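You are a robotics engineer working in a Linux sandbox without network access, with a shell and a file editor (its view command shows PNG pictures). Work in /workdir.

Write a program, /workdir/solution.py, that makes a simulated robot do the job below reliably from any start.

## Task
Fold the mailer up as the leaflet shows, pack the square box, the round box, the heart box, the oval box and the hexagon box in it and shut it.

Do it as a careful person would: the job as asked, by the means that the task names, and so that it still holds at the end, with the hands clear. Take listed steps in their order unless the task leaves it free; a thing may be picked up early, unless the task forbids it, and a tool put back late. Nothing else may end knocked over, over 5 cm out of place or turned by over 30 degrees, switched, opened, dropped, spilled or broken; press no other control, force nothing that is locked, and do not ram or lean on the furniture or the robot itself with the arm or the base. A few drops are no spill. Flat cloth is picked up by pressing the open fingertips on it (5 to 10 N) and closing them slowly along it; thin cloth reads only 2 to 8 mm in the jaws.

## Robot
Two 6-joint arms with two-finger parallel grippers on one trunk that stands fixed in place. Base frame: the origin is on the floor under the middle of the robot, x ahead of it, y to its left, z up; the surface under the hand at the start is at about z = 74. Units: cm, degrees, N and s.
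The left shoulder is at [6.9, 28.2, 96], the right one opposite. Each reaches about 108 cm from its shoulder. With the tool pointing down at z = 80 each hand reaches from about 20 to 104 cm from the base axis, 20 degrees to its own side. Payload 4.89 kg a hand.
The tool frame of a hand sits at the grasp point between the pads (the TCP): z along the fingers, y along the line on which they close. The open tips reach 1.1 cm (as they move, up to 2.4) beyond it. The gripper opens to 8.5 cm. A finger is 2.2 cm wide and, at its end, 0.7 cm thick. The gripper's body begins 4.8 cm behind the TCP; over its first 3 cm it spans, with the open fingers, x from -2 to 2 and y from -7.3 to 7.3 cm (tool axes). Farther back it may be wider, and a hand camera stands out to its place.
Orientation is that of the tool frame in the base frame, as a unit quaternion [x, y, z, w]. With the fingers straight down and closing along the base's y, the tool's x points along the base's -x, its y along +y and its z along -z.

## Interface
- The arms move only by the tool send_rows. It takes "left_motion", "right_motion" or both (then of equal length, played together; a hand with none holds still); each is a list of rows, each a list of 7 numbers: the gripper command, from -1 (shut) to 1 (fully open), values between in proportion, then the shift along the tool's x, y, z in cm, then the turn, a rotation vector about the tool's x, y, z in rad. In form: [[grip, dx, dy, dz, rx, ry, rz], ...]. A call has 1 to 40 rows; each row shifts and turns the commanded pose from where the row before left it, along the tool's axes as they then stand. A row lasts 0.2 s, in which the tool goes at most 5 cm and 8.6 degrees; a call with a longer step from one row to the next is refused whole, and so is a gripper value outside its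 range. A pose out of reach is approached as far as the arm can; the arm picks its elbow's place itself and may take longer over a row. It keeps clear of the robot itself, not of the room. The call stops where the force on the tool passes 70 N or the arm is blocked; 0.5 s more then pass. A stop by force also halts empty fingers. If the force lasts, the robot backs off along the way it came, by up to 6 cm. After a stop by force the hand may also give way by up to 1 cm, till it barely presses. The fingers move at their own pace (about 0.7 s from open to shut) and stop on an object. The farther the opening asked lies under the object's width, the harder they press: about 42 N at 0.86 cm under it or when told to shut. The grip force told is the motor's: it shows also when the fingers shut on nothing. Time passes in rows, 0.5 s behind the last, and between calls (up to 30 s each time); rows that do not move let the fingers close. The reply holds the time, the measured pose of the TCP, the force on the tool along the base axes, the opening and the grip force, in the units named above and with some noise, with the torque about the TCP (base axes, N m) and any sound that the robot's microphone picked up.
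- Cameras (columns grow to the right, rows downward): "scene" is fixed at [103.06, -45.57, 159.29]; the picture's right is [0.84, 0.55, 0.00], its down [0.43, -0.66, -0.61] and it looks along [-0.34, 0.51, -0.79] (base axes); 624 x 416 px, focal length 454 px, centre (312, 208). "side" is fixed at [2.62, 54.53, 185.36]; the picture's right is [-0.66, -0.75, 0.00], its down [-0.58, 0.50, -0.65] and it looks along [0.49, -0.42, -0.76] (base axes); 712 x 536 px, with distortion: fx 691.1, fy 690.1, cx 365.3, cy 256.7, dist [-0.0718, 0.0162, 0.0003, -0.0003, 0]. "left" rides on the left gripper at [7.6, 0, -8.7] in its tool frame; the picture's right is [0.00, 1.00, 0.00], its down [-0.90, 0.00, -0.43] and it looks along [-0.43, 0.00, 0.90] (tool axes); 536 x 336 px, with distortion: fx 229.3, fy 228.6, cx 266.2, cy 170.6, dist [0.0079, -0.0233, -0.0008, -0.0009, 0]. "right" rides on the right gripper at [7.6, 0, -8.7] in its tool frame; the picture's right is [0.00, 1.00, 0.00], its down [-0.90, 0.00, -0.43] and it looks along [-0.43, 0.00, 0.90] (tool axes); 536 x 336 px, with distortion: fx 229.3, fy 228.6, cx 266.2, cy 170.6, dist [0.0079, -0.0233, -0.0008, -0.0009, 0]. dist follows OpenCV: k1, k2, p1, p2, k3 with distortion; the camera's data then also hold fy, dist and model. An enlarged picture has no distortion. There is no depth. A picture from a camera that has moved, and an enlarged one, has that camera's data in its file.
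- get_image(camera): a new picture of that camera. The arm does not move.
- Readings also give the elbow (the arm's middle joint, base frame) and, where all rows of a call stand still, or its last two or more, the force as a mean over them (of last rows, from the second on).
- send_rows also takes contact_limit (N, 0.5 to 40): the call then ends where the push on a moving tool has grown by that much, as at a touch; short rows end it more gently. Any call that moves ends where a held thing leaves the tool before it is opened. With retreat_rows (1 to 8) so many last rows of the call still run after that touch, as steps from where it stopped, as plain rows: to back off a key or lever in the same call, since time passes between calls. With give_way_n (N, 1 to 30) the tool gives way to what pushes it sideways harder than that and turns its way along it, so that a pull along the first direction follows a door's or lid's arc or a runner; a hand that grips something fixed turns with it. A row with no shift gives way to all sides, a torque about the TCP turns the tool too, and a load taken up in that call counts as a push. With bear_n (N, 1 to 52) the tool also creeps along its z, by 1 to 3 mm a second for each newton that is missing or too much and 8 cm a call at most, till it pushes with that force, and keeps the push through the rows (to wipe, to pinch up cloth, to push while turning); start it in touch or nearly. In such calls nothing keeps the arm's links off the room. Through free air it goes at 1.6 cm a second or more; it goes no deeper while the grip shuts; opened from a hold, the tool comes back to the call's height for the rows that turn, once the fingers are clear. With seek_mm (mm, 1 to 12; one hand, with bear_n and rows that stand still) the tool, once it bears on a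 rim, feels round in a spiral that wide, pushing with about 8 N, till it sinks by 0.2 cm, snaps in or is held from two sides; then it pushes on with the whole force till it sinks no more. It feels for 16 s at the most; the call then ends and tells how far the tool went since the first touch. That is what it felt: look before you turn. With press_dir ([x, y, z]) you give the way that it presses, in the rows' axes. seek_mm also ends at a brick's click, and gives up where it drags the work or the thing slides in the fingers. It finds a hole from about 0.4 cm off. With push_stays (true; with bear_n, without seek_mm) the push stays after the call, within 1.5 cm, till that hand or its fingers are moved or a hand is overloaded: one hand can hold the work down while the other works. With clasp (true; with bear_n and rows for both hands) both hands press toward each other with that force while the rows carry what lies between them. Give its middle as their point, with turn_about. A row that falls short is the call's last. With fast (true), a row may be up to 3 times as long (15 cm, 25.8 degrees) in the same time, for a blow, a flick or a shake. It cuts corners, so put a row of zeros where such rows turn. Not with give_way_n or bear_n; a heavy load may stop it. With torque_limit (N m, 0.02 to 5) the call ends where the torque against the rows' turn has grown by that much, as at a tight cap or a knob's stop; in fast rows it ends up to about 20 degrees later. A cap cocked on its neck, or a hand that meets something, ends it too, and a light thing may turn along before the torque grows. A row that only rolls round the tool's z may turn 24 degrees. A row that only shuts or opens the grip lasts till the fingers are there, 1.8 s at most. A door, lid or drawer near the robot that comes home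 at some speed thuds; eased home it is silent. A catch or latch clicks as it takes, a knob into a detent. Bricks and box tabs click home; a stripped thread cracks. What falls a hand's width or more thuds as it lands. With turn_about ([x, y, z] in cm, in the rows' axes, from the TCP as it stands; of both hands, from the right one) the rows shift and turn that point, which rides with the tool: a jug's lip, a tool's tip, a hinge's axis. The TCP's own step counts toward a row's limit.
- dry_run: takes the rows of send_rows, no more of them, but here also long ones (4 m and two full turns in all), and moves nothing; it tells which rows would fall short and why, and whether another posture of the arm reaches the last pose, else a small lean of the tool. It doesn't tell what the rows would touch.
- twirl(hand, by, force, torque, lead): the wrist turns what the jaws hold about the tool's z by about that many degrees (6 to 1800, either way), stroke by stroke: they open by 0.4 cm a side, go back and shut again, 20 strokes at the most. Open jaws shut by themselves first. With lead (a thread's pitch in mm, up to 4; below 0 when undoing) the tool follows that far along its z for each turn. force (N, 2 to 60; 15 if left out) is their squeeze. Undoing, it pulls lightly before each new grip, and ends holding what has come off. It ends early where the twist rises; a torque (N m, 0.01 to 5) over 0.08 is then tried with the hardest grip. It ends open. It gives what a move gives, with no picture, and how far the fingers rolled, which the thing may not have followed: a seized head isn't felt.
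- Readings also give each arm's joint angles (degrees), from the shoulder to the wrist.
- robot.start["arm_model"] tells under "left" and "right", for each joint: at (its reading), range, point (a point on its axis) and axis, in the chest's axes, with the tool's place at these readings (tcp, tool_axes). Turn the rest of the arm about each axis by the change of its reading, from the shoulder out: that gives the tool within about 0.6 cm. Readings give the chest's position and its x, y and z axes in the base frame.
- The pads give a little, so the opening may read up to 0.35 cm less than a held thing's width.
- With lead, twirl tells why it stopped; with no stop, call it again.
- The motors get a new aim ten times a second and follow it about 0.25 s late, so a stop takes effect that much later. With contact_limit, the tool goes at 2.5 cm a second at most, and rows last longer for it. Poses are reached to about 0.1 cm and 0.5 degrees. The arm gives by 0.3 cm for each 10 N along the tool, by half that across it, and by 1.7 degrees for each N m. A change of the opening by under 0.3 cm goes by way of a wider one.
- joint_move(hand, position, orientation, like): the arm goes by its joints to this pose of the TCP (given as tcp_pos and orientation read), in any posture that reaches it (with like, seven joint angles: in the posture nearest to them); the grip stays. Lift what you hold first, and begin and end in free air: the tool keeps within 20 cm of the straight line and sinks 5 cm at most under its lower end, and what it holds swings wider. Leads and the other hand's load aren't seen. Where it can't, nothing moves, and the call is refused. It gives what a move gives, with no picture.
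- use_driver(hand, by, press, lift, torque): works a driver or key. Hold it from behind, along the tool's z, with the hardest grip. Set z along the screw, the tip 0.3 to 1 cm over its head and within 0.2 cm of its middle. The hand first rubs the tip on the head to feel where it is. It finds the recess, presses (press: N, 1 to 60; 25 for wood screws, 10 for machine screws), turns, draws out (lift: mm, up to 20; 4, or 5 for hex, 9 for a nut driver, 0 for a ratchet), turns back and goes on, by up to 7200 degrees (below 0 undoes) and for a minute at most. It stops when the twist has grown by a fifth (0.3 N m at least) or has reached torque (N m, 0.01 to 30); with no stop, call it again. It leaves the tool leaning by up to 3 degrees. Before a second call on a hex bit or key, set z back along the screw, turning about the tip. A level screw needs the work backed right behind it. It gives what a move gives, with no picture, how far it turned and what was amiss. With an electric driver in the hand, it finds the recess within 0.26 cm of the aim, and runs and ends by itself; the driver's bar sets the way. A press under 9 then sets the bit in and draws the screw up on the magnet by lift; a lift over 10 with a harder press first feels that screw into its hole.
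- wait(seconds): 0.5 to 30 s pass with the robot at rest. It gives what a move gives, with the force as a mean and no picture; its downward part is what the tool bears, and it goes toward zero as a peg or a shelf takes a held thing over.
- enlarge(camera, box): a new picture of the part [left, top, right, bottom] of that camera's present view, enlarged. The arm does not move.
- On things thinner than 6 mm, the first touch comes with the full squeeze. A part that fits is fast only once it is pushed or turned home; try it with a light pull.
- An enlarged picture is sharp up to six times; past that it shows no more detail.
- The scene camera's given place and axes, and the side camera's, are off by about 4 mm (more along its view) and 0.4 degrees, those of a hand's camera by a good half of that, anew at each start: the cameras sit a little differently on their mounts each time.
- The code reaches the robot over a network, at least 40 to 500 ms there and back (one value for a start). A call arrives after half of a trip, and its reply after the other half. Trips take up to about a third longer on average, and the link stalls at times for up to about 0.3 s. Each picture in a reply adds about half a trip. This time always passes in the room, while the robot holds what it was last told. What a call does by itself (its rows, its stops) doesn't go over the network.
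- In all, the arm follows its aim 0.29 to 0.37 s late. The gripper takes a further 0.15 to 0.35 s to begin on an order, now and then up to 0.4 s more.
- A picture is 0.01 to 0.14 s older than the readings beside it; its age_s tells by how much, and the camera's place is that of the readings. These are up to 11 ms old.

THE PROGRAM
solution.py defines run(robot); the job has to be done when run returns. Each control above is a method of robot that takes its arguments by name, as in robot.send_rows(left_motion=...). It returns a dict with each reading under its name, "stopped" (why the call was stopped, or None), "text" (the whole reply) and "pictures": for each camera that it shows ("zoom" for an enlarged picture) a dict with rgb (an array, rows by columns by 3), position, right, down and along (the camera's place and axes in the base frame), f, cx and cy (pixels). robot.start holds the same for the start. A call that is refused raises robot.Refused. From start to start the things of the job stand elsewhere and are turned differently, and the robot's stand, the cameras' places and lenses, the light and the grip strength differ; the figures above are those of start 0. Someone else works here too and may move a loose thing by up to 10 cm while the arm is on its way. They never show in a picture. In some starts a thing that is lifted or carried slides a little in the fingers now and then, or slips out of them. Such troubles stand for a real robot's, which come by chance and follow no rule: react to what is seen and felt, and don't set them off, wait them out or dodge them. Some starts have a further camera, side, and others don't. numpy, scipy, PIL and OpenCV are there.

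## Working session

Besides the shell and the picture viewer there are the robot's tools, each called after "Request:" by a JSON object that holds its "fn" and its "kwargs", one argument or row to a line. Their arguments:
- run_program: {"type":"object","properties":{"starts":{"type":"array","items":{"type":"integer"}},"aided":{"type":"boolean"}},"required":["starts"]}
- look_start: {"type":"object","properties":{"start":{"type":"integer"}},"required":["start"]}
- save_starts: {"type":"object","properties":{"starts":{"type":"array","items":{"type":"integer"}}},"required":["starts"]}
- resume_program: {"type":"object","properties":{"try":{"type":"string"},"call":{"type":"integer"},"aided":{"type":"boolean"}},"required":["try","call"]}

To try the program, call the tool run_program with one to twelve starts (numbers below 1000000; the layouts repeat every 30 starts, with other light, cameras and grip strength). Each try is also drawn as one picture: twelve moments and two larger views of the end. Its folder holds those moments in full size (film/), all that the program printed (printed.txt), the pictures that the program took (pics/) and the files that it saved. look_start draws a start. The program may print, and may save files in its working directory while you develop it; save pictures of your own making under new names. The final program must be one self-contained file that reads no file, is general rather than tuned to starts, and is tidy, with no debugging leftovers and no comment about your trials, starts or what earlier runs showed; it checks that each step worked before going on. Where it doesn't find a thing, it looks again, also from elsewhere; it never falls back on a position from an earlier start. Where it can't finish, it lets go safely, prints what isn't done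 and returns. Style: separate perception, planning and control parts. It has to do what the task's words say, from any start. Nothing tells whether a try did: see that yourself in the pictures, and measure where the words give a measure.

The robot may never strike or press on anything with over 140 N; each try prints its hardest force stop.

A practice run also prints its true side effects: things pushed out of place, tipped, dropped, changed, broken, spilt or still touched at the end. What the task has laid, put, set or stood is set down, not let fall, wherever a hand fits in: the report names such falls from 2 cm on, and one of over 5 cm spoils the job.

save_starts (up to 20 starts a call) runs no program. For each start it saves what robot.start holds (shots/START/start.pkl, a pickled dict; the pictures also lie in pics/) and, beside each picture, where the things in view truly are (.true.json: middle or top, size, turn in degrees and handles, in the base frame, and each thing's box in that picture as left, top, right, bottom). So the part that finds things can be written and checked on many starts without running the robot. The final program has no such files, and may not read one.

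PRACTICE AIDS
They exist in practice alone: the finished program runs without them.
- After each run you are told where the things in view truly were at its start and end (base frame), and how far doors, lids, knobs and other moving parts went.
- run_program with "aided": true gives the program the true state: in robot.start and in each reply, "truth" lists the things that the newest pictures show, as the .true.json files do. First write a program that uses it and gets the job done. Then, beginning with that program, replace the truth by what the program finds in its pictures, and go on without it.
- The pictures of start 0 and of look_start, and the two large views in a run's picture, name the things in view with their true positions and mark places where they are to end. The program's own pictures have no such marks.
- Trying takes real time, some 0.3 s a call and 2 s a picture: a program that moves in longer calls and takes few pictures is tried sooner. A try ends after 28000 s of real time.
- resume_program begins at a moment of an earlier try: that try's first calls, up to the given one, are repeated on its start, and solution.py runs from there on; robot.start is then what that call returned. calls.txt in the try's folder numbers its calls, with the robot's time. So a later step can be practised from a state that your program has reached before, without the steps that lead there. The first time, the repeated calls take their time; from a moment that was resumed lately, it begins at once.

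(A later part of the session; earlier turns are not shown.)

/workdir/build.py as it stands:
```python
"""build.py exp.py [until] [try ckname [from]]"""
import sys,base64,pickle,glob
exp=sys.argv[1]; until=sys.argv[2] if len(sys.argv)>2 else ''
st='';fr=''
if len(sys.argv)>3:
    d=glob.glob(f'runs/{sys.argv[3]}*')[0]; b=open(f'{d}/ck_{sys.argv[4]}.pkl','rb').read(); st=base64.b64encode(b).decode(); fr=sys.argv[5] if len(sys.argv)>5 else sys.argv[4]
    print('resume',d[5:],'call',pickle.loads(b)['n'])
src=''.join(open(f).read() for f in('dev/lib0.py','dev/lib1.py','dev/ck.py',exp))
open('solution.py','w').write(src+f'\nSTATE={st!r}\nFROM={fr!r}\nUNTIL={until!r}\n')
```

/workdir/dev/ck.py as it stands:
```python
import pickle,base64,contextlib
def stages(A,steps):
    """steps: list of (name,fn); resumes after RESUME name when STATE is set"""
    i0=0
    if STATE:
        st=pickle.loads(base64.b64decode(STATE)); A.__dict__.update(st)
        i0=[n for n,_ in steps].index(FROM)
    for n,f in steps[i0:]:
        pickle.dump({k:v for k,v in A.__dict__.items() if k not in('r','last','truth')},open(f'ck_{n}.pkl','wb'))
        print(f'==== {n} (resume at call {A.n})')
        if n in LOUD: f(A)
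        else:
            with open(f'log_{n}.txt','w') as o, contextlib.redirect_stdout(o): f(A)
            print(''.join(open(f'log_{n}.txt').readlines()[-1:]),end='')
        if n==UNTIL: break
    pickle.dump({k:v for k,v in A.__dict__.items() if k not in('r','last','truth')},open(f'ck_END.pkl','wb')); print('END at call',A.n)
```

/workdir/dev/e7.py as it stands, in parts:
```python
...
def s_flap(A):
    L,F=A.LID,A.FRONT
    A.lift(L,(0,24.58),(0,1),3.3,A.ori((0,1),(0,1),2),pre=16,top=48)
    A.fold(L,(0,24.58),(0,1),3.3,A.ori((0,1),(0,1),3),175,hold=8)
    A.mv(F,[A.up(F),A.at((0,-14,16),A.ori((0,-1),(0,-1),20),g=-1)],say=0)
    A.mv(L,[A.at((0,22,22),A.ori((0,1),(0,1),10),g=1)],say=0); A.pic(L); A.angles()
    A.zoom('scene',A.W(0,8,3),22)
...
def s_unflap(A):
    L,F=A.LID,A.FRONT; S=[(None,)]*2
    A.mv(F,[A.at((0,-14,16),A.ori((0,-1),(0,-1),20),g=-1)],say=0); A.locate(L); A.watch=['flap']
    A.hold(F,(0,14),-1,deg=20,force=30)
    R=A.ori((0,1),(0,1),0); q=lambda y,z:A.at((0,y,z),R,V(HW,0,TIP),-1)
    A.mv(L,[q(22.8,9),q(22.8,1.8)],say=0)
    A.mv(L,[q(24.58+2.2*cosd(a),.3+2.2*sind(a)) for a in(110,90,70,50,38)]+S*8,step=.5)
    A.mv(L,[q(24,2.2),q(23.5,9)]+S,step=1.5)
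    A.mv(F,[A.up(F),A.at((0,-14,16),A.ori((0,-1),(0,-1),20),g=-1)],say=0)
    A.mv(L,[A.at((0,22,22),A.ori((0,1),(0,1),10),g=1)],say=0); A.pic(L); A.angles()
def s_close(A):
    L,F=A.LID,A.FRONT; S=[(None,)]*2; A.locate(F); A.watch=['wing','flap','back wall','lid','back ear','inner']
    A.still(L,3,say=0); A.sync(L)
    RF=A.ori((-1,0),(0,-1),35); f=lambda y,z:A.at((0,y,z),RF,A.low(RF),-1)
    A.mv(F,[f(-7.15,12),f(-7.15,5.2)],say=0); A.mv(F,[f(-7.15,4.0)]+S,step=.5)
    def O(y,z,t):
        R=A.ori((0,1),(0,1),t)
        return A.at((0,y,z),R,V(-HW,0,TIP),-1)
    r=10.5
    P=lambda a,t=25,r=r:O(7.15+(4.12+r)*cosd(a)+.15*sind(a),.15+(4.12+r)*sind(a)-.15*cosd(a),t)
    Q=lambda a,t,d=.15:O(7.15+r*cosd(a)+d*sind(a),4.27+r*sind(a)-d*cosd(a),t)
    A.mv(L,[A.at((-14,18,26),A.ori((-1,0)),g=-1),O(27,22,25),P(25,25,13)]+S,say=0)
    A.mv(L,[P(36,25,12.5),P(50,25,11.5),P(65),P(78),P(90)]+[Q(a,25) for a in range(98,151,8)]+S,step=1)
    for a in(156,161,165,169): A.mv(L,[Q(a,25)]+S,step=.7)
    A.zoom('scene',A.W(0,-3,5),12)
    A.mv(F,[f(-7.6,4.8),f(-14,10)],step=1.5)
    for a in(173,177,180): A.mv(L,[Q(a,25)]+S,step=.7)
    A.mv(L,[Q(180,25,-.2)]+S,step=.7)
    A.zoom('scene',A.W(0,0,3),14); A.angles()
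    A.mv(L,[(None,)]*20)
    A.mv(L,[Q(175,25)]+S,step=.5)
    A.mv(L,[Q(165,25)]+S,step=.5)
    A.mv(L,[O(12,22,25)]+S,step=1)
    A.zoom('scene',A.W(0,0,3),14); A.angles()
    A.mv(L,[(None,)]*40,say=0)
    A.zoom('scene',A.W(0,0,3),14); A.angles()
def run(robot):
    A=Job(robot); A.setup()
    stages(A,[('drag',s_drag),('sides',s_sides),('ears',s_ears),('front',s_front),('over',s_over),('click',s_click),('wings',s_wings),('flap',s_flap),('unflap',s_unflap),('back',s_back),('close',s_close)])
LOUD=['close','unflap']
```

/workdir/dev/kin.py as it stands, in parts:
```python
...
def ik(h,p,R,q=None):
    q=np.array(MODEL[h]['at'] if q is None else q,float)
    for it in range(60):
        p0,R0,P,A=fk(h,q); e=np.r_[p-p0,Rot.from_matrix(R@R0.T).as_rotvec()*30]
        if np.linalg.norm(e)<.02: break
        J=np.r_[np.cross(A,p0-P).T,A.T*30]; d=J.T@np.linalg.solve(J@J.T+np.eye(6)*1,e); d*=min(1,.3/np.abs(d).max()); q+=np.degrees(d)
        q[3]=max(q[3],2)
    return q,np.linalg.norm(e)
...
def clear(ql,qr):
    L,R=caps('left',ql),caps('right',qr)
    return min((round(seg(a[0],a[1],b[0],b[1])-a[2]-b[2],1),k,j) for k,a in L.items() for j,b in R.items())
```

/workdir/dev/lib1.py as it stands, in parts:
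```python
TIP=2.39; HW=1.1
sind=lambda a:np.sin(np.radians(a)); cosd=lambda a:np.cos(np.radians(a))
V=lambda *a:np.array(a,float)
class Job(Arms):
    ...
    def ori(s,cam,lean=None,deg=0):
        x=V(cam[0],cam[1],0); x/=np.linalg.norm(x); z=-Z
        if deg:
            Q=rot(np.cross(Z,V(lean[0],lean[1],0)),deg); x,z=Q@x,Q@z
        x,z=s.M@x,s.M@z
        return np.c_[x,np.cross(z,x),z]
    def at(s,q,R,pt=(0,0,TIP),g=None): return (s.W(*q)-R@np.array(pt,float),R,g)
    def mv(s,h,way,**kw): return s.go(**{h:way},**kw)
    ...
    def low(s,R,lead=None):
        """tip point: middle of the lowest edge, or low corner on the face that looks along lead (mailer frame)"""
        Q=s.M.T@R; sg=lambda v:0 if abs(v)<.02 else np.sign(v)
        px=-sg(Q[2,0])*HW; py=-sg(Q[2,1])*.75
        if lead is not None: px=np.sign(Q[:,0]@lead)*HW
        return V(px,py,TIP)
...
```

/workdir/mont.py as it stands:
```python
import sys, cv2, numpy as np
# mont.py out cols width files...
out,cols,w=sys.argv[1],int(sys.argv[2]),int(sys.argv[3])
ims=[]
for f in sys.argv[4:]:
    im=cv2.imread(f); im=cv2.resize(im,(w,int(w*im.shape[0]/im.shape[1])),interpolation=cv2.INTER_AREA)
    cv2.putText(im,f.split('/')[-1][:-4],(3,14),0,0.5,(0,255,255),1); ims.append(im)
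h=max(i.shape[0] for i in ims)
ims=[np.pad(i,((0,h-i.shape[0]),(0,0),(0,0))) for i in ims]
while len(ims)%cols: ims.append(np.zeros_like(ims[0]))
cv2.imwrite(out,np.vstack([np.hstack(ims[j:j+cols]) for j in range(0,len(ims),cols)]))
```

```bash
cd /workdir; cut -c1-200 runs/041_start5/printed.txt | head -24; python3 mont.py pics/m.png 2 640 $(ls runs/041_start5/pics/*zoom.png | head -4)
```

```text
==== unflap (resume at call 162)
located [68.5 -9.1 74. ] 0.0
hold 2 [-3.7 -1.4 27.7] [-0.11 15.03  0.59]
[170] t=417.3 l p=[ 0.06 25.3   3.9 ] err=[ 0.06  0.09 -0.14] re=0.5 F=[ 0.4 -0.9  0.9] o=0.0 
    lf=33.2 [0.  0.  0.2] 0.0 0
[171] t=419.9 l p=[ 0.12 22.47 11.22] err=[ 0.12  0.07 -0.17] re=0.4 F=[-0.7  0.5  0.2] o=0.0 
    lf=61.0 [0.  0.  0.2] 0.0 0
    fw=89.3 iw=86.1 l=0.1 lf=61.0 llw=99.2 ls=89.7 rlw=97.4 rs=89.6 wt=92.9 [0.  0.  0.2] 0.0 0
==== back (resume at call 174)
    fw=89.3 iw=86.8 l=-3.4 lbe=85.2 lf=61.5 llw=94.6 ls=89.3 rs=89.2 wt=92.2 [-0.2 -0.1  0.1] 0.0 0
==== close (resume at call 195)
located [68.3 -9.2 74. ] -0.3769404795971667
[199] t=480.0 r p=[ 0.   -7.84  6.48] err=[0.   0.07 0.09] re=0.2 F=[ 0.41 -1.    8.9 ] o=0.0 
    bw=43.7 iw=86.8 lbe=85.2 llw=94.6 rbe=85.2 [0.  0.  0.1] 0.0 0
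[201] t=495.2 l p=[-0.07  0.63 12.3 ] err=[-0.07  0.09  0.33] re=0.3 F=[-1.61  2.09  2.  ] o=0.01 
    bw=90.6 iw=86.9 l=53.4 lf=61.8 llw=94.6 rlw=97.4 [0.  0.  0.2] 0.0 0
[202] t=497.1 l p=[ 0.07 -0.16 10.84] err=[0.07 0.21 0.46] re=0.4 F=[-0.44  6.6   4.1 ] o=0.01 
    bw=84.0 iw=86.9 l=72.0 lf=15.4 llw=94.6 rlw=97.4 [-0.01  0.9   0.1 ] -1.0 0
[203] t=498.7 l p=[-0.02 -0.65  9.79] err=[-0.02  0.07  0.26] re=0.2 F=[0.59 1.9  2.7 ] o=0.01 
    bw=85.5 iw=86.9 l=78.0 lf=-22.8 llw=94.6 rlw=97.1 [-0.01  1.2   0.1 ] 0.0 0
[204] t=500.3 l p=[-0.02 -0.86  9.11] err=[-0.02  0.09  0.28] re=0.3 F=[1.29 1.11 1.5 ] o=0.01 
    bw=86.9 iw=86.9 l=80.7 lf=-28.2 llw=94.6 rlw=97.1 [-0.01  1.2   0.1 ] 0.0 0
[205] t=501.9 l p=[-0.01 -1.1   8.45] err=[-0.01  0.02  0.33] re=0.3 F=[-0.3  0.4  4. ] o=0.01 
    iw=86.9 l=82.9 lf=-26.3 llw=94.6 rlw=97.1 [-0.01  1.3   0.1 ] 0.0 0
```

View /workdir/pics/m.png

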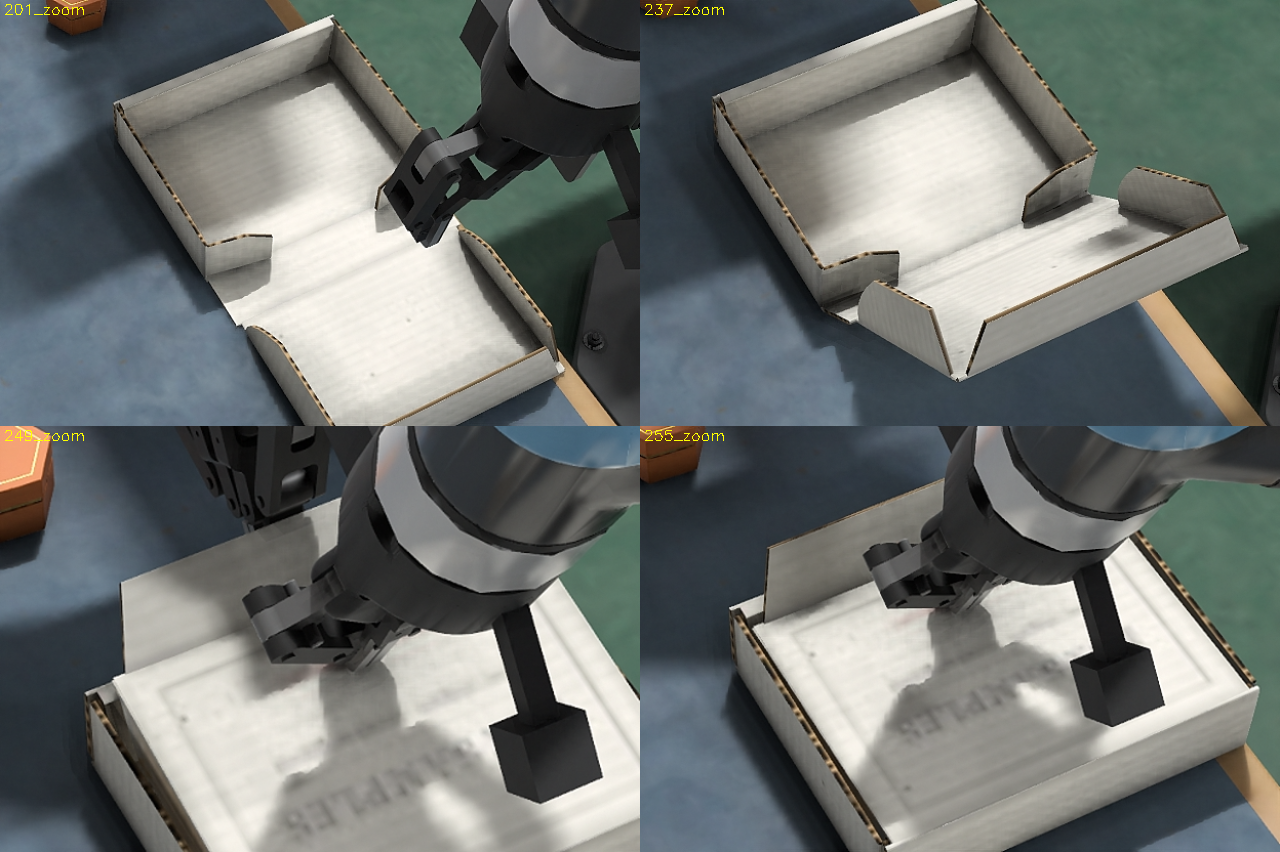

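```bash
cd /workdir; python3 - <<'E'
s=open('dev/e7.py').read()
s=s.replace("for a in(110,90,70,50,38)]","for a in(110,90,80,70)]")
s=s.replace("RF=A.ori((-1,0),(0,-1),35); f=lambda y,z:A.at((0,y,z),RF,A.low(RF),-1)","RF=A.ori((0,-1),(0,-1),12); f=lambda y,z:A.at((0,y,z),RF,V(-HW,0,TIP),-1)")
s=s.replace("A.mv(F,[f(-7.15,12),f(-7.15,5.2)],say=0); A.mv(F,[f(-7.15,4.0)]+S,step=.5)","A.mv(F,[f(-6.1,12),f(-6.1,5.4)],say=0); A.mv(F,[f(-6.1,4.1)]+S,step=.5)")
s=s.replace("A.mv(F,[f(-7.6,4.8),f(-14,10)],step=1.5)","A.mv(F,[f(-6.1,4.9),f(-7.5,5),f(-14,10)],step=1.5)")
s=s.replace("    r=10.5\n","    r=9.5\n").replace("R=A.ori((0,1),(0,1),t)\n        return A.at((0,y,z),R,V(-HW,0,TIP),-1)\n    r=9.5","R=A.ori((0,1),(0,1),t+10)\n        return A.at((0,y,z),R,V(-HW,0,TIP),-1)\n    r=9.5")
open('dev/e7.py','w').write(s)
E
cat > tmp3.py <<'E'
import sys; sys.path.insert(0,'dev')
exec(open('dev/lib0.py').read()); exec(open('dev/lib1.py').read())
from kin import *
A=Job.__new__(Job); A.c=V(68.4,-9,74); A.M=np.eye(3)
for lf in(8,12,20):
 for ll in(25,35,45):
  RF=A.ori((0,-1),(0,-1),lf); pf=A.at((0,-6.1,4.4),RF,V(-HW,0,TIP))[0]
  qr=ik('right',pf,RF,[-5,15,0,88,103,90,-95])[0]
  RL=A.ori((0,1),(0,1),ll); out=[]
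  for a in(130,150,169):
    pl=A.at((0,7.15+9.5*cosd(a),4.4+9.5*sind(a)),RL,V(-HW,0,TIP))[0]
    ql=ik('left',pl,RL,[-5,15,0,88,103,90,85])[0]; out.append(clear(ql,qr))
  print(lf,ll,out)
E
python3 tmp3.py; python3 build.py dev/e7.py - 032 back unflap
```

```text
8 25 [(np.float64(5.1), 'fin', 'box'), (np.float64(2.9), 'box', 'box'), (np.float64(1.3), 'box', 'box')]
8 35 [(np.float64(5.4), 'fin', 'box'), (np.float64(4.7), 'box', 'box'), (np.float64(3.2), 'box', 'box')]
8 45 [(np.float64(5.6), 'fin', 'box'), (np.float64(5.6), 'fin', 'box'), (np.float64(4.1), 'fin', 'fin')]
12 25 [(np.float64(5.9), 'fin', 'box'), (np.float64(3.9), 'box', 'box'), (np.float64(2.2), 'box', 'box')]
12 35 [(np.float64(6.2), 'fin', 'box'), (np.float64(5.7), 'box', 'box'), (np.float64(4.1), 'box', 'box')]
12 45 [(np.float64(6.3), 'fin', 'box'), (np.float64(5.8), 'fin', 'fin'), (np.float64(4.1), 'fin', 'fin')]
20 25 [(np.float64(7.5), 'fin', 'box'), (np.float64(5.8), 'box', 'box'), (np.float64(3.8), 'box', 'box')]
20 35 [(np.float64(7.6), 'fin', 'box'), (np.float64(6.3), 'fin', 'fin'), (np.float64(4.3), 'fin', 'fin')]
20 45 [(np.float64(7.8), 'fin', 'box'), (np.float64(6.2), 'fin', 'fin'), (np.float64(4.3), 'fin', 'fin')]
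resume 032_start5 call 162
```

Request:
{"fn": "resume_program", "kwargs": {
  "try": "032_start5",
  "call": 162,
  "aided": true
}}

```text
start 5: the program ran to its end; ended at 529 s after 56 calls; force stops 0; side effects: none; picture: runs/042_start5/film.png
truly, at the start (base frame, cm): mailer middle [73.7, -2.5, 74.1], turned 0.0 degrees; square box middle [66.2, -36.5, 75.5], turned -59.0 degrees; mailer inside top [73.7, -2.3, 74.3], turned 0.0 degrees; round box middle [92.2, 17.1, 75.5], turned 73.0 degrees; heart box middle [89.2, -29.6, 75.3], turned 21.0 degrees; oval box middle [83.8, 35.6, 75.4], turned -90.0 degrees; hexagon box middle [74.8, -29.4, 75.5], turned 115.0 degrees; mailer left lid wing middle [63.5, 15.7, 74.1], turned to 0.0 degrees (shut 90.0, open 0.0); mailer lid flap middle [73.7, 23.7, 74.1], turned to 0.0 degrees (shut 90.0, open 0.0); mailer lid middle [73.7, 15.5, 74.1], turned to 0.0 degrees (shut 90.0, open 0.0); mailer left back ear middle [62.5, 6.7, 74.1], turned to 0.0 degrees (shut 90.0, open 0.0); mailer inner wall middle [73.7, -16.4, 74.1], turned to 0.0 degrees (shut 90.0, open 0.0); mailer wall top middle [73.7, -14.1, 74.1], turned to -0.0 degrees (shut 90.0, open 0.0); mailer back wall middle [73.7, 6.8, 74.1], turned to -0.0 degrees (shut 90.0, open 0.0); mailer front wall middle [73.7, -11.7, 74.1], turned to -0.0 degrees (shut 90.0, open 0.0); mailer left front ear middle [62.5, -11.8, 74.1], turned to -0.0 degrees (shut 90.0, open 0.0)
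truly, at the end (base frame, cm): mailer middle [68.4, -9.5, 74.1], turned 0.0 degrees; square box middle [66.2, -36.5, 75.5], turned -59.0 degrees; mailer inside top [68.4, -9.3, 74.3], turned 0.0 degrees; round box middle [92.2, 17.1, 75.5], turned 73.0 degrees; heart box middle [89.2, -29.6, 75.3], turned 21.0 degrees; oval box middle [83.8, 35.6, 75.4], turned -90.0 degrees; hexagon box middle [74.8, -29.4, 75.5], turned 115.0 degrees; mailer wall top middle [68.4, -16.4, 78.2], turned to 92.5 degrees (shut 90.0, open 0.0); mailer front wall middle [68.4, -16.7, 76.2], turned to 89.3 degrees (shut 90.0, open 0.0); mailer inner wall middle [68.4, -16.0, 76.2], turned to 86.6 degrees (shut 90.0, open 0.0); mailer lid flap middle [68.4, -5.6, 89.2], turned to 101.3 degrees (shut 90.0, open 0.0); mailer lid middle [68.4, -2.0, 83.7], turned to 56.2 degrees (shut 90.0, open 0.0); mailer left lid wing middle [59.8, -3.6, 83.5], turned to 93.2 degrees (shut 90.0, open 0.0); mailer right lid wing middle [76.9, -3.6, 83.5], turned to 97.3 degrees (shut 90.0, open 0.0); mailer right side middle [77.6, -9.5, 76.2], turned to 89.4 degrees (shut 90.0, open 0.0); mailer left side middle [59.3, -9.5, 76.2], turned to 89.4 degrees (shut 90.0, open 0.0)
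truly, parts that move: mailer left lid wing turns from 90 (shut) to 0 (open) degrees: 0 at the start, 0 to 99.3 on the way, 93.2 at the end; mailer lid flap turns from 90 (shut) to 0 (open) degrees: 0 at the start, 0 to 103 on the way, 101.3 at the end; mailer lid turns from 90 (shut) to 0 (open) degrees: 0 at the start, -29.8 to 92.5 on the way, 56.2 at the end; mailer left back ear turns from 90 (shut) to 0 (open) degrees: 0 at the start, 0 to 90.2 on the way, 90.1 at the end; mailer inner wall turns from 90 (shut) to 0 (open) degrees: 0 at the start, 0 to 86.6 on the way, 86.6 at the end; mailer wall top turns from 90 (shut) to 0 (open) degrees: -0 at the start, -0 to 92.9 on the way, 92.5 at the end; mailer back wall turns from 90 (shut) to 0 (open) degrees: -0 at the start, -0.2 to 90.7 on the way, 85.8 at the end; mailer front wall turns from 90 (shut) to 0 (open) degrees: -0 at the start, -0 to 89.3 on the way, 89.3 at the end
0.  0.2] 0.0 0
[201] t=492.6 l p=[-0.01  0.72  9.91] err=[-0.01 -0.08  0.31] re=0.3 F=[-1.3  1.4  1.2] o=0.0 
    bw=90.6 iw=86.5 l=66.3 lbe=90.1 lf=88.8 llw=93.2 rlw=97.4 [0.1 0.  0.2] 0.0 0
[202] t=494.2 l p=[-0.02  0.4   9.09] err=[-0.02 -0.09  0.26] re=0.3 F=[1.3 1.  1.3] o=0.0 
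    bw=90.6 iw=86.5 l=73.0 lf=98.6 llw=93.2 rlw=97.4 [0.1 0.  0.1] 0.0 0
[203] t=495.6 l p=[-0.01  0.35  8.5 ] err=[-0.01  0.07  0.3 ] re=0.3 F=[-0.4  1.   1.5] o=0.0 
    bw=90.6 iw=86.5 l=77.5 lf=99.6 llw=93.2 rlw=97.4 [0.1 0.  0.1] 0.0 0
[204] t=497.1 l p=[0.01 0.18 7.85] err=[0.01 0.05 0.29] re=0.3 F=[-0.1  0.8  1.5] o=0.0 
    bw=90.6 iw=86.5 l=82.6 lf=99.6 llw=93.2 rlw=97.4 [0.1 0.  0.1] 0.0 0
[206] t=499.7 r p=[  0.04 -15.63  11.97] err=[ 0.04 -0.06 -0.14] re=0.5 F=[-0.2  0.4  0.1] o=0.0 
    bw=90.5 iw=86.5 l=82.8 lf=99.6 llw=93.2 rlw=97.4 [0.1 0.  0.1] 0.0 0
[207] t=501.1 l p=[-0.06  0.03  7.17] err=[-0.06  0.02  0.27] re=0.3 F=[0.  0.3 0.4] o=0.0 
    bw=90.5 iw=86.5 l=88.1 lf=99.6 llw=93.2 rlw=97.4 [0.  0.  0.1] 0.0 0
[208] t=502.5 l p=[-0.08 -0.06  6.57] err=[-0.08 -0.    0.33] re=0.3 F=[0.3 1.  2. ] o=0.0 
    bw=90.6 iw=86.5 l=92.5 lf=99.6 llw=93.2 rlw=97.4 [0.  0.  0.1] 0.0 0
[209] t=503.9 l p=[-0.09 -0.05  6.53] err=[-0.09  0.03  0.78] re=0.3 F=[-1.6  0.8 11.6] o=0.0 
    bw=90.6 iw=86.5 l=92.5 lf=99.7 llw=93.2 rlw=97.4 [0.  0.  0.1] 0.0 0
[210] t=505.4 l p=[-0.1  0.   6.5] err=[-0.1   0.08  1.1 ] re=0.3 F=[-2.7  3.7 18.1] o=0.0 
    bw=90.7 iw=86.5 l=92.5 lf=100.0 llw=93.2 rlw=97.4 [0.  0.  0.1] 0.0 0
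    bw=90.7 fw=89.3 iw=86.5 l=92.5 lf=100.0 llw=93.2 ls=89.4 rlw=97.4 wt=92.5 [0.  0.  0.1] 0.0 0
[212] t=510.4 l p=[-0.08 -0.01  6.49] err=[-0.08  0.07  1.09] re=0.4 F=[-1.6  2.5 17.8] o=0.0 
    bw=90.7 iw=86.5 l=92.5 lf=101.2 llw=93.2 rlw=97.4 [0.  0.  0.1] 0.0 0
[213] t=512.2 l p=[-0.06 -0.02  6.79] err=[-0.06  0.01  0.22] re=0.3 F=[0.2 0.7 0.5] o=0.0 
    bw=90.2 iw=86.5 l=91.3 lf=101.3 llw=93.2 rlw=97.3 [0.  0.  0.1] 0.0 0
[214] t=514.2 l p=[0.04 0.28 8.45] err=[ 0.04 -0.    0.25] re=0.2 F=[0.1 0.5 1.1] o=0.0 
    bw=85.8 iw=86.5 l=83.2 lf=101.3 llw=93.2 rlw=97.3 [0.  0.  0.1] 0.0 0
[215] t=519.6 l p=[-0.08 14.13 23.54] err=[-0.08 -0.14  0.21] re=0.3 F=[ 1.1  1.  -0.1] o=0.0 
    iw=86.6 l=56.2 lf=101.3 llw=93.2 rlw=97.3 [ 0.  -0.3  0.1] 0.0 0
    fw=89.3 iw=86.6 l=56.2 lf=101.3 llw=93.2 ls=89.4 rlw=97.3 rs=89.4 wt=92.5 [ 0.  -0.3  0.1] 0.0 0
    fw=89.3 iw=86.6 l=56.2 lf=101.3 llw=93.2 ls=89.4 rlw=97.3 rs=89.4 wt=92.5 [ 0.  -0.3  0.1] 0.0 0
END at call 218
```

```bash
cd /workdir; cut -c1-200 runs/042_start5/printed.txt | head -18; python3 mont.py pics/m.png 2 640 $(ls runs/042_start5/pics/*zoom.png | head -4|tail -2)
```

```text
==== unflap (resume at call 162)
located [68.5 -9.1 74. ] 0.0
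hold 2 [-3.8 -1.2 27.7] [-0.08 15.02  0.59]
[170] t=416.7 l p=[ 0.12 24.32  4.55] err=[ 0.12  0.09 -0.21] re=0.5 F=[ 0.  -0.8  1. ] o=0.0 
    lf=64.4 [0.  0.  0.2] 0.0 0
[171] t=419.1 l p=[ 0.19 22.56 11.22] err=[ 0.19  0.16 -0.17] re=0.4 F=[ 0.3 -0.4  0.9] o=0.0 
    lf=83.2 [0.  0.  0.2] 0.0 0
    fw=89.3 iw=86.1 l=0.0 lf=83.2 llw=99.2 ls=89.7 rlw=97.4 rs=89.6 wt=92.9 [-0.1  0.   0.2] 0.0 0
==== back (resume at call 174)
    fw=89.3 iw=86.4 l=-2.7 lbe=85.3 lf=83.7 llw=93.2 ls=89.3 rs=89.3 wt=92.6 [ 0.  -0.1  0.1] 0.0 0
==== close (resume at call 194)
located [68.4 -9.2 74. ] 0.0
[198] t=475.8 r p=[-0.03 -7.76  6.64] err=[-0.03 -0.09  0.43] re=0.4 F=[-4.1 -0.7 12.2] o=0.0 
    bw=44.2 iw=86.5 lbe=85.3 llw=93.2 rbe=85.3 [0.  0.  0.1] 0.0 0
[200] t=490.8 l p=[-0.09  1.6  11.33] err=[-0.09 -0.03  0.3 ] re=0.3 F=[0.4 0.8 0.6] o=0.0 
    bw=90.6 iw=86.5 l=53.8 lbe=90.1 lf=83.8 llw=93.2 rlw=97.4 [0.1 0.  0.2] 0.0 0
[201] t=492.6 l p=[-0.01  0.72  9.91] err=[-0.01 -0.08  0.31] re=0.3 F=[-1.3  1.4  1.2] o=0.0 
    bw=90.6 iw=86.5 l=66.3 lbe=90.1 lf=88.8 llw=93.2 rlw=97.4 [0.1 0.  0.2] 0.0 0
```

View /workdir/pics/m.png

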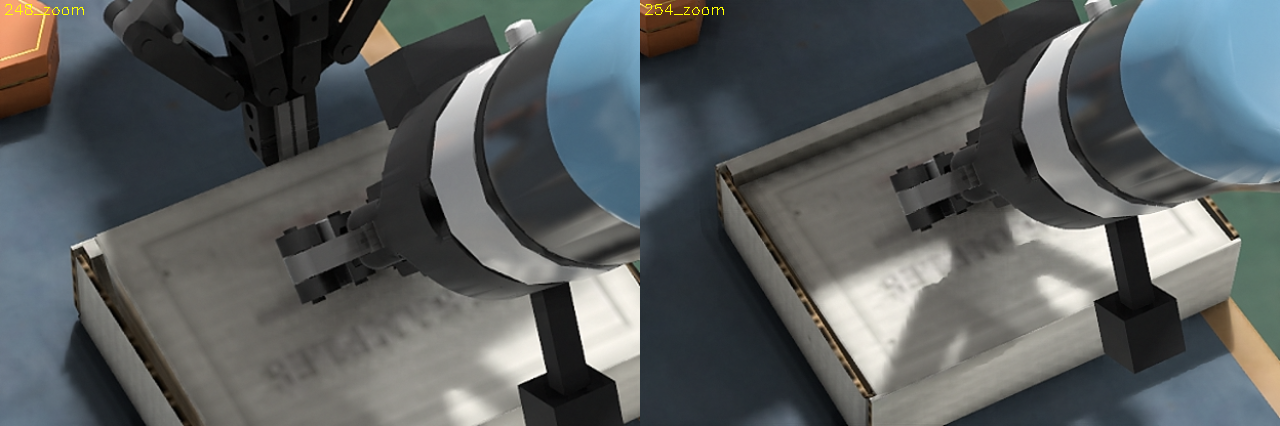

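```bash
cd /workdir; python3 - <<'E'
s=open('dev/e7.py').read()
s=s.replace("A.ori((0,1),(0,1),3),175,hold=8)","A.ori((0,1),(0,1),3),138,hold=4)")
s=s.replace("('unflap',s_unflap),","").replace("LOUD=['close','unflap']","LOUD=['close']")
s=s.replace("f(-6.1,","f(-6.3,")
open('dev/e7.py','w').write(s)
E
python3 build.py dev/e7.py - 032 flap; cat runs/032_start5/log_flap.txt | cut -c1-180
```

```text
resume 032_start5 call 146
   down 0 -0.2 [3.89 0.07] 8.0
   in 0 [ 3.  -0.2] [3.33 0.05] [9.4 8.5]
   in 1 [ 2.73 -0.05] [3.33 0.05] [15.8  6.7]
   in 2 [2.69 0.04] [3.32 0.04] [16.7  5.5]
   in 3 [2.68 0.09] [3.31 0.04] [17.1  4. ]
[153] t=378.1 l p=[ 0.15 27.85  4.94] err=[0.15 0.49 0.29] re=0.6 F=[-3.  13.2  8.5] o=0.0 
    bw=-0.2 l=0.2 lf=50.5 llw=98.1 rlw=97.0 [0.  0.  0.2] 0.0 0
   top [2.11 2.58]
[154] t=379.7 l p=[ 0.03 29.54  2.48] err=[ 0.03 -0.02 -0.07] re=0.2 F=[0.3 0.3 0. ] o=0.0 
    bw=-0.2 l=0.2 lf=22.3 llw=98.1 rlw=97.0 [0.  0.  0.2] 0.0 0
[156] t=386.3 l p=[ 0.1  23.18  2.98] err=[0.1  0.05 0.13] re=0.4 F=[0.  2.3 3.5] o=0.0 
    bw=-0.2 l=0.2 lf=172.0 llw=98.1 rlw=97.0 [0.  0.  0.2] 0.0 0
[157] t=394.5 l p=[ 0.1  23.17  2.98] err=[0.1  0.04 0.13] re=0.4 F=[-0.6  2.2  3.2] o=0.0 
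    bw=-0.2 l=0.2 lf=172.0 llw=98.1 rlw=97.0 [0.  0.  0.2] 0.0 0
[158] t=396.9 l p=[ 0.   28.13  7.4 ] err=[ 0.    0.05 -0.23] re=0.4 F=[-0.7 -0.2  0. ] o=0.0 
    bw=-0.2 l=0.2 lf=103.0 llw=98.1 rlw=97.0 [0.  0.  0.2] 0.0 0
    fw=89.3 iw=86.2 lf=102.9 lfe=89.5 ls=89.7 rfe=89.5 rlw=97.0 rs=89.7 wt=92.8 [-0.1  0.   0.2] 0.0 0
```

Request:
{"fn": "resume_program", "kwargs": {
  "try": "032_start5",
  "call": 146,
  "aided": true
}}

```text
start 5: the program ran to its end; ended at 499 s after 59 calls; force stops 0; side effects: none; picture: runs/043_start5/film.png
truly, at the start (base frame, cm): mailer middle [73.7, -2.5, 74.1], turned 0.0 degrees; square box middle [66.2, -36.5, 75.5], turned -59.0 degrees; mailer inside top [73.7, -2.3, 74.3], turned 0.0 degrees; round box middle [92.2, 17.1, 75.5], turned 73.0 degrees; heart box middle [89.2, -29.6, 75.3], turned 21.0 degrees; oval box middle [83.8, 35.6, 75.4], turned -90.0 degrees; hexagon box middle [74.8, -29.4, 75.5], turned 115.0 degrees; mailer left lid wing middle [63.5, 15.7, 74.1], turned to 0.0 degrees (shut 90.0, open 0.0); mailer lid flap middle [73.7, 23.7, 74.1], turned to 0.0 degrees (shut 90.0, open 0.0); mailer lid middle [73.7, 15.5, 74.1], turned to 0.0 degrees (shut 90.0, open 0.0); mailer left back ear middle [62.5, 6.7, 74.1], turned to 0.0 degrees (shut 90.0, open 0.0); mailer inner wall middle [73.7, -16.4, 74.1], turned to 0.0 degrees (shut 90.0, open 0.0); mailer wall top middle [73.7, -14.1, 74.1], turned to -0.0 degrees (shut 90.0, open 0.0); mailer back wall middle [73.7, 6.8, 74.1], turned to -0.0 degrees (shut 90.0, open 0.0); mailer front wall middle [73.7, -11.7, 74.1], turned to -0.0 degrees (shut 90.0, open 0.0); mailer left front ear middle [62.5, -11.8, 74.1], turned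 to -0.0 degrees (shut 90.0, open 0.0)
truly, at the end (base frame, cm): mailer middle [68.6, -9.2, 74.1], turned -1.0 degrees; square box middle [66.2, -36.5, 75.5], turned -59.0 degrees; mailer inside top [68.6, -9.1, 74.3], turned -1.0 degrees; round box middle [92.2, 17.1, 75.5], turned 73.0 degrees; heart box middle [89.2, -29.6, 75.3], turned 21.0 degrees; oval box middle [83.8, 35.6, 75.4], turned -90.0 degrees; hexagon box middle [74.8, -29.4, 75.5], turned 115.0 degrees; mailer wall top middle [68.5, -16.1, 78.2], turned to 92.4 degrees (shut 90.0, open 0.0); mailer lid flap middle [68.5, -15.2, 77.7], turned to 89.0 degrees (shut 90.0, open 0.0); mailer front wall middle [68.5, -16.4, 76.2], turned to 89.3 degrees (shut 90.0, open 0.0); mailer inner wall middle [68.5, -15.7, 76.2], turned to 86.6 degrees (shut 90.0, open 0.0); mailer left front ear middle [61.9, -16.0, 76.2], turned to 89.5 degrees (shut 90.0, open 0.0); mailer right front ear middle [75.1, -16.2, 76.2], turned to 89.5 degrees (shut 90.0, open 0.0); mailer lid middle [68.6, -8.5, 78.8], turned to 88.8 degrees (shut 90.0, open 0.0); mailer left lid wing middle [60.0, -8.8, 77.3], turned to 94.1 degrees (shut 90.0, open 0.0); mailer right lid wing middle [77.1, -9.0, 77.3], turned to 97.4 degrees (shut 90.0, open 0.0)
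truly, parts that move: mailer left lid wing turns from 90 (shut) to 0 (open) degrees: 0 at the start, -0.5 to 166.6 on the way, 94.1 at the end; mailer lid flap turns from 90 (shut) to 0 (open) degrees: 0 at the start, -0.1 to 140.2 on the way, 89 at the end; mailer lid turns from 90 (shut) to 0 (open) degrees: 0 at the start, -29.7 to 92.9 on the way, 88.8 at the end; mailer left back ear turns from 90 (shut) to 0 (open) degrees: 0 at the start, -46.9 to 141.8 on the way, 85.3 at the end; mailer inner wall turns from 90 (shut) to 0 (open) degrees: 0 at the start, -0.2 to 122 on the way, 86.6 at the end; mailer wall top turns from 90 (shut) to 0 (open) degrees: -0 at the start, -0 to 95.2 on the way, 92.4 at the end; mailer back wall turns from 90 (shut) to 0 (open) degrees: -0 at the start, -1.2 to 90.6 on the way, 86.5 at the end; mailer front wall turns from 90 (shut) to 0 (open) degrees: -0 at the start, -0.1 to 91.4 on the way, 89.3 at the end
188] t=462.7 l p=[-0.04  0.94  9.88] err=[-0.04  0.14  0.28] re=0.3 F=[-0.03  4.5   3.6 ] o=0.0 
    iw=86.6 l=65.9 lf=84.8 llw=94.1 rlw=97.4 [0.  0.  0.2] -1.0 0
[189] t=464.3 l p=[-0.13  0.5   8.98] err=[-0.13  0.01  0.15] re=0.1 F=[1.89 2.21 3.5 ] o=0.0 
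    bw=90.6 iw=86.6 l=73.5 lf=96.7 llw=94.1 [0.  0.  0.1] -1.0 0
[190] t=465.7 l p=[-0.1   0.34  8.37] err=[-0.1   0.05  0.17] re=0.1 F=[-1.6  -0.21  1.7 ] o=0.0 
    bw=90.6 iw=86.6 l=78.8 lf=96.2 llw=94.1 [0.  0.  0.1] -1.0 0
[191] t=467.1 l p=[-0.1   0.15  7.72] err=[-0.1   0.02  0.16] re=0.2 F=[ 0.2 -0.1  1.4] o=0.0 
    bw=90.6 iw=86.6 l=83.7 lf=94.7 llw=94.1 [0.  0.  0.1] -1.0 0
[193] t=469.8 r p=[ -0.2  -15.53  12.01] err=[-0.2   0.04 -0.1 ] re=0.5 F=[-0.1 -0.2  0.1] o=0.0 
    bw=90.5 iw=86.6 l=84.2 lf=94.4 llw=94.1 rlw=97.4 [0.  0.  0.1] -1.0 0
[194] t=471.2 l p=[-0.18 -0.01  6.98] err=[-0.18 -0.02  0.08] re=0.2 F=[0.09 0.9  0.8 ] o=0.0 
    bw=90.3 iw=86.6 l=89.8 lf=90.4 llw=94.1 rlw=97.4 [0.  0.  0.1] -1.0 0
[195] t=472.6 l p=[-0.09 -0.06  6.6 ] err=[-0.09 -0.    0.36] re=0.1 F=[-1.2  -0.11  6.6 ] o=0.0 
    bw=90.3 iw=86.6 l=92.6 lf=87.8 llw=94.1 rlw=97.4 [ 0.1 -0.1  0.1] -1.0 0
[196] t=474.0 l p=[-0.09 -0.05  6.57] err=[-0.09  0.03  0.82] re=0.3 F=[-3.21  1.88 13.4 ] o=0.0 
    bw=90.3 iw=86.6 l=92.5 lf=87.8 llw=94.1 rlw=97.4 [ 0.1 -0.1  0.1] -1.0 0
[197] t=475.4 l p=[-0.09 -0.05  6.55] err=[-0.09  0.03  1.15] re=0.4 F=[-6.21  1.96 20.6 ] o=0.0 
    bw=90.5 iw=86.6 l=92.4 lf=88.0 llw=94.1 rlw=97.4 [ 0.1 -0.1  0.1] -1.0 0
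    bw=90.5 fw=89.3 iw=86.6 l=92.4 lf=88.0 llw=94.1 ls=89.4 rlw=97.4 wt=92.4 [ 0.1 -0.1  0.1] -1.0 0
[199] t=480.5 l p=[-0.06 -0.06  6.55] err=[-0.06  0.02  1.15] re=0.5 F=[-4.51  0.97 22.2 ] o=0.0 
    bw=90.5 iw=86.6 l=92.4 lf=88.0 llw=94.1 rlw=97.4 [ 0.1 -0.1  0.1] -1.0 0
[200] t=482.3 l p=[-0.05 -0.04  6.65] err=[-0.05 -0.01  0.08] re=0.2 F=[0.5 0.3 0. ] o=0.0 
    bw=89.5 iw=86.6 l=92.9 lf=87.2 llw=94.1 rlw=97.4 [0.1 0.  0.1] -1.0 0
[201] t=484.3 l p=[-0.04  0.23  8.29] err=[-0.04 -0.05  0.09] re=0.2 F=[-0.1  0.6 -0.1] o=0.0 
    bw=86.5 iw=86.6 l=88.8 lf=89.0 llw=94.1 rlw=97.4 [0.1 0.  0.1] -1.0 0
[202] t=489.7 l p=[-0.1  14.2  23.39] err=[-0.1  -0.07  0.06] re=0.2 F=[-0.1  0.3  0.4] o=0.0 
    iw=86.6 l=88.8 lf=89.0 llw=94.1 rlw=97.4 [0.1 0.  0.1] -1.0 0
    fw=89.3 iw=86.6 l=88.8 lf=89.0 lfe=89.5 llw=94.1 rfe=89.5 rlw=97.4 wt=92.4 [0.1 0.  0.1] -1.0 0
    fw=89.3 iw=86.6 l=88.8 lf=89.0 lfe=89.5 llw=94.1 rfe=89.5 rlw=97.4 wt=92.4 [0.1 0.  0.1] -1.0 0
END at call 205
```

```bash
cd /workdir; grep -n -i "heard\|click" runs/043_start5/printed.txt runs/043_start5/log*| cut -c1-220; cut -c1-200 runs/043_start5/printed.txt | head -14; cut -c1-200 runs/043_start5/log_flap.txt | tail -8; python3 mont.py pics/m.png 2 640 $(ls runs/043_start5/pics/*zoom.png | tail -4)
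```

```text
==== flap (resume at call 146)
    fw=89.3 iw=86.1 lf=81.6 lfe=89.5 ls=89.7 rfe=89.5 rlw=97.4 rs=89.7 wt=92.9 [-0.1  0.   0.2] 0.0 0
==== back (resume at call 162)
    fw=89.3 iw=86.5 l=-2.5 lbe=85.3 lf=81.6 lfe=89.5 llw=94.1 rfe=89.5 wt=92.5 [ 0.  -0.1  0.1] -1.0 0
==== close (resume at call 181)
located [68.5 -9.2 74. ] -0.37943670141895325
[185] t=445.9 r p=[-0.05 -7.88  6.6 ] err=[-0.05 -0.01  0.39] re=0.5 F=[-3.69 -1.82 15.2 ] o=0.0 
    iw=86.6 lbe=85.3 llw=94.1 [0.  0.  0.1] -1.0 0
[187] t=460.9 l p=[-0.1   1.72 11.21] err=[-0.1   0.09  0.18] re=0.2 F=[1.09 1.61 0.7 ] o=0.0 
    iw=86.6 l=53.8 lf=81.6 llw=94.1 rlw=97.4 [0.  0.  0.2] -1.0 0
[188] t=462.7 l p=[-0.04  0.94  9.88] err=[-0.04  0.14  0.28] re=0.3 F=[-0.03  4.5   3.6 ] o=0.0 
    iw=86.6 l=65.9 lf=84.8 llw=94.1 rlw=97.4 [0.  0.  0.2] -1.0 0
[189] t=464.3 l p=[-0.13  0.5   8.98] err=[-0.13  0.01  0.15] re=0.1 F=[1.89 2.21 3.5 ] o=0.0 
    bw=90.6 iw=86.6 l=73.5 lf=96.7 llw=94.1 [0.  0.  0.1] -1.0 0
    bw=-0.2 l=0.3 lf=21.6 llw=99.3 rlw=97.4 [0.  0.1 0.2] 0.0 0
[156] t=383.7 l p=[ 0.15 24.03  4.17] err=[ 0.15  0.18 -0.09] re=0.2 F=[-0.9  3.8  1.7] o=0.0 
    bw=-0.2 l=0.3 lf=139.9 llw=99.3 rlw=97.4 [0.  0.  0.2] 0.0 0
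[157] t=387.9 l p=[ 0.15 24.02  4.16] err=[ 0.15  0.17 -0.1 ] re=0.2 F=[-1.2  4.3  1.6] o=0.0 
    bw=-0.2 l=0.3 lf=140.2 llw=99.3 rlw=97.4 [0.  0.  0.2] 0.0 0
[158] t=390.4 l p=[ 0.06 28.2   7.32] err=[ 0.06  0.12 -0.31] re=0.3 F=[-1.1 -0.5  0.8] o=0.0 
    bw=-0.2 l=0.3 lf=81.6 llw=99.3 rlw=97.4 [0.  0.  0.2] 0.0 0
    fw=89.3 iw=86.1 lf=81.6 lfe=89.5 ls=89.7 rfe=89.5 rlw=97.4 rs=89.7 wt=92.9 [-0.1  0.   0.2] 0.0 0
```

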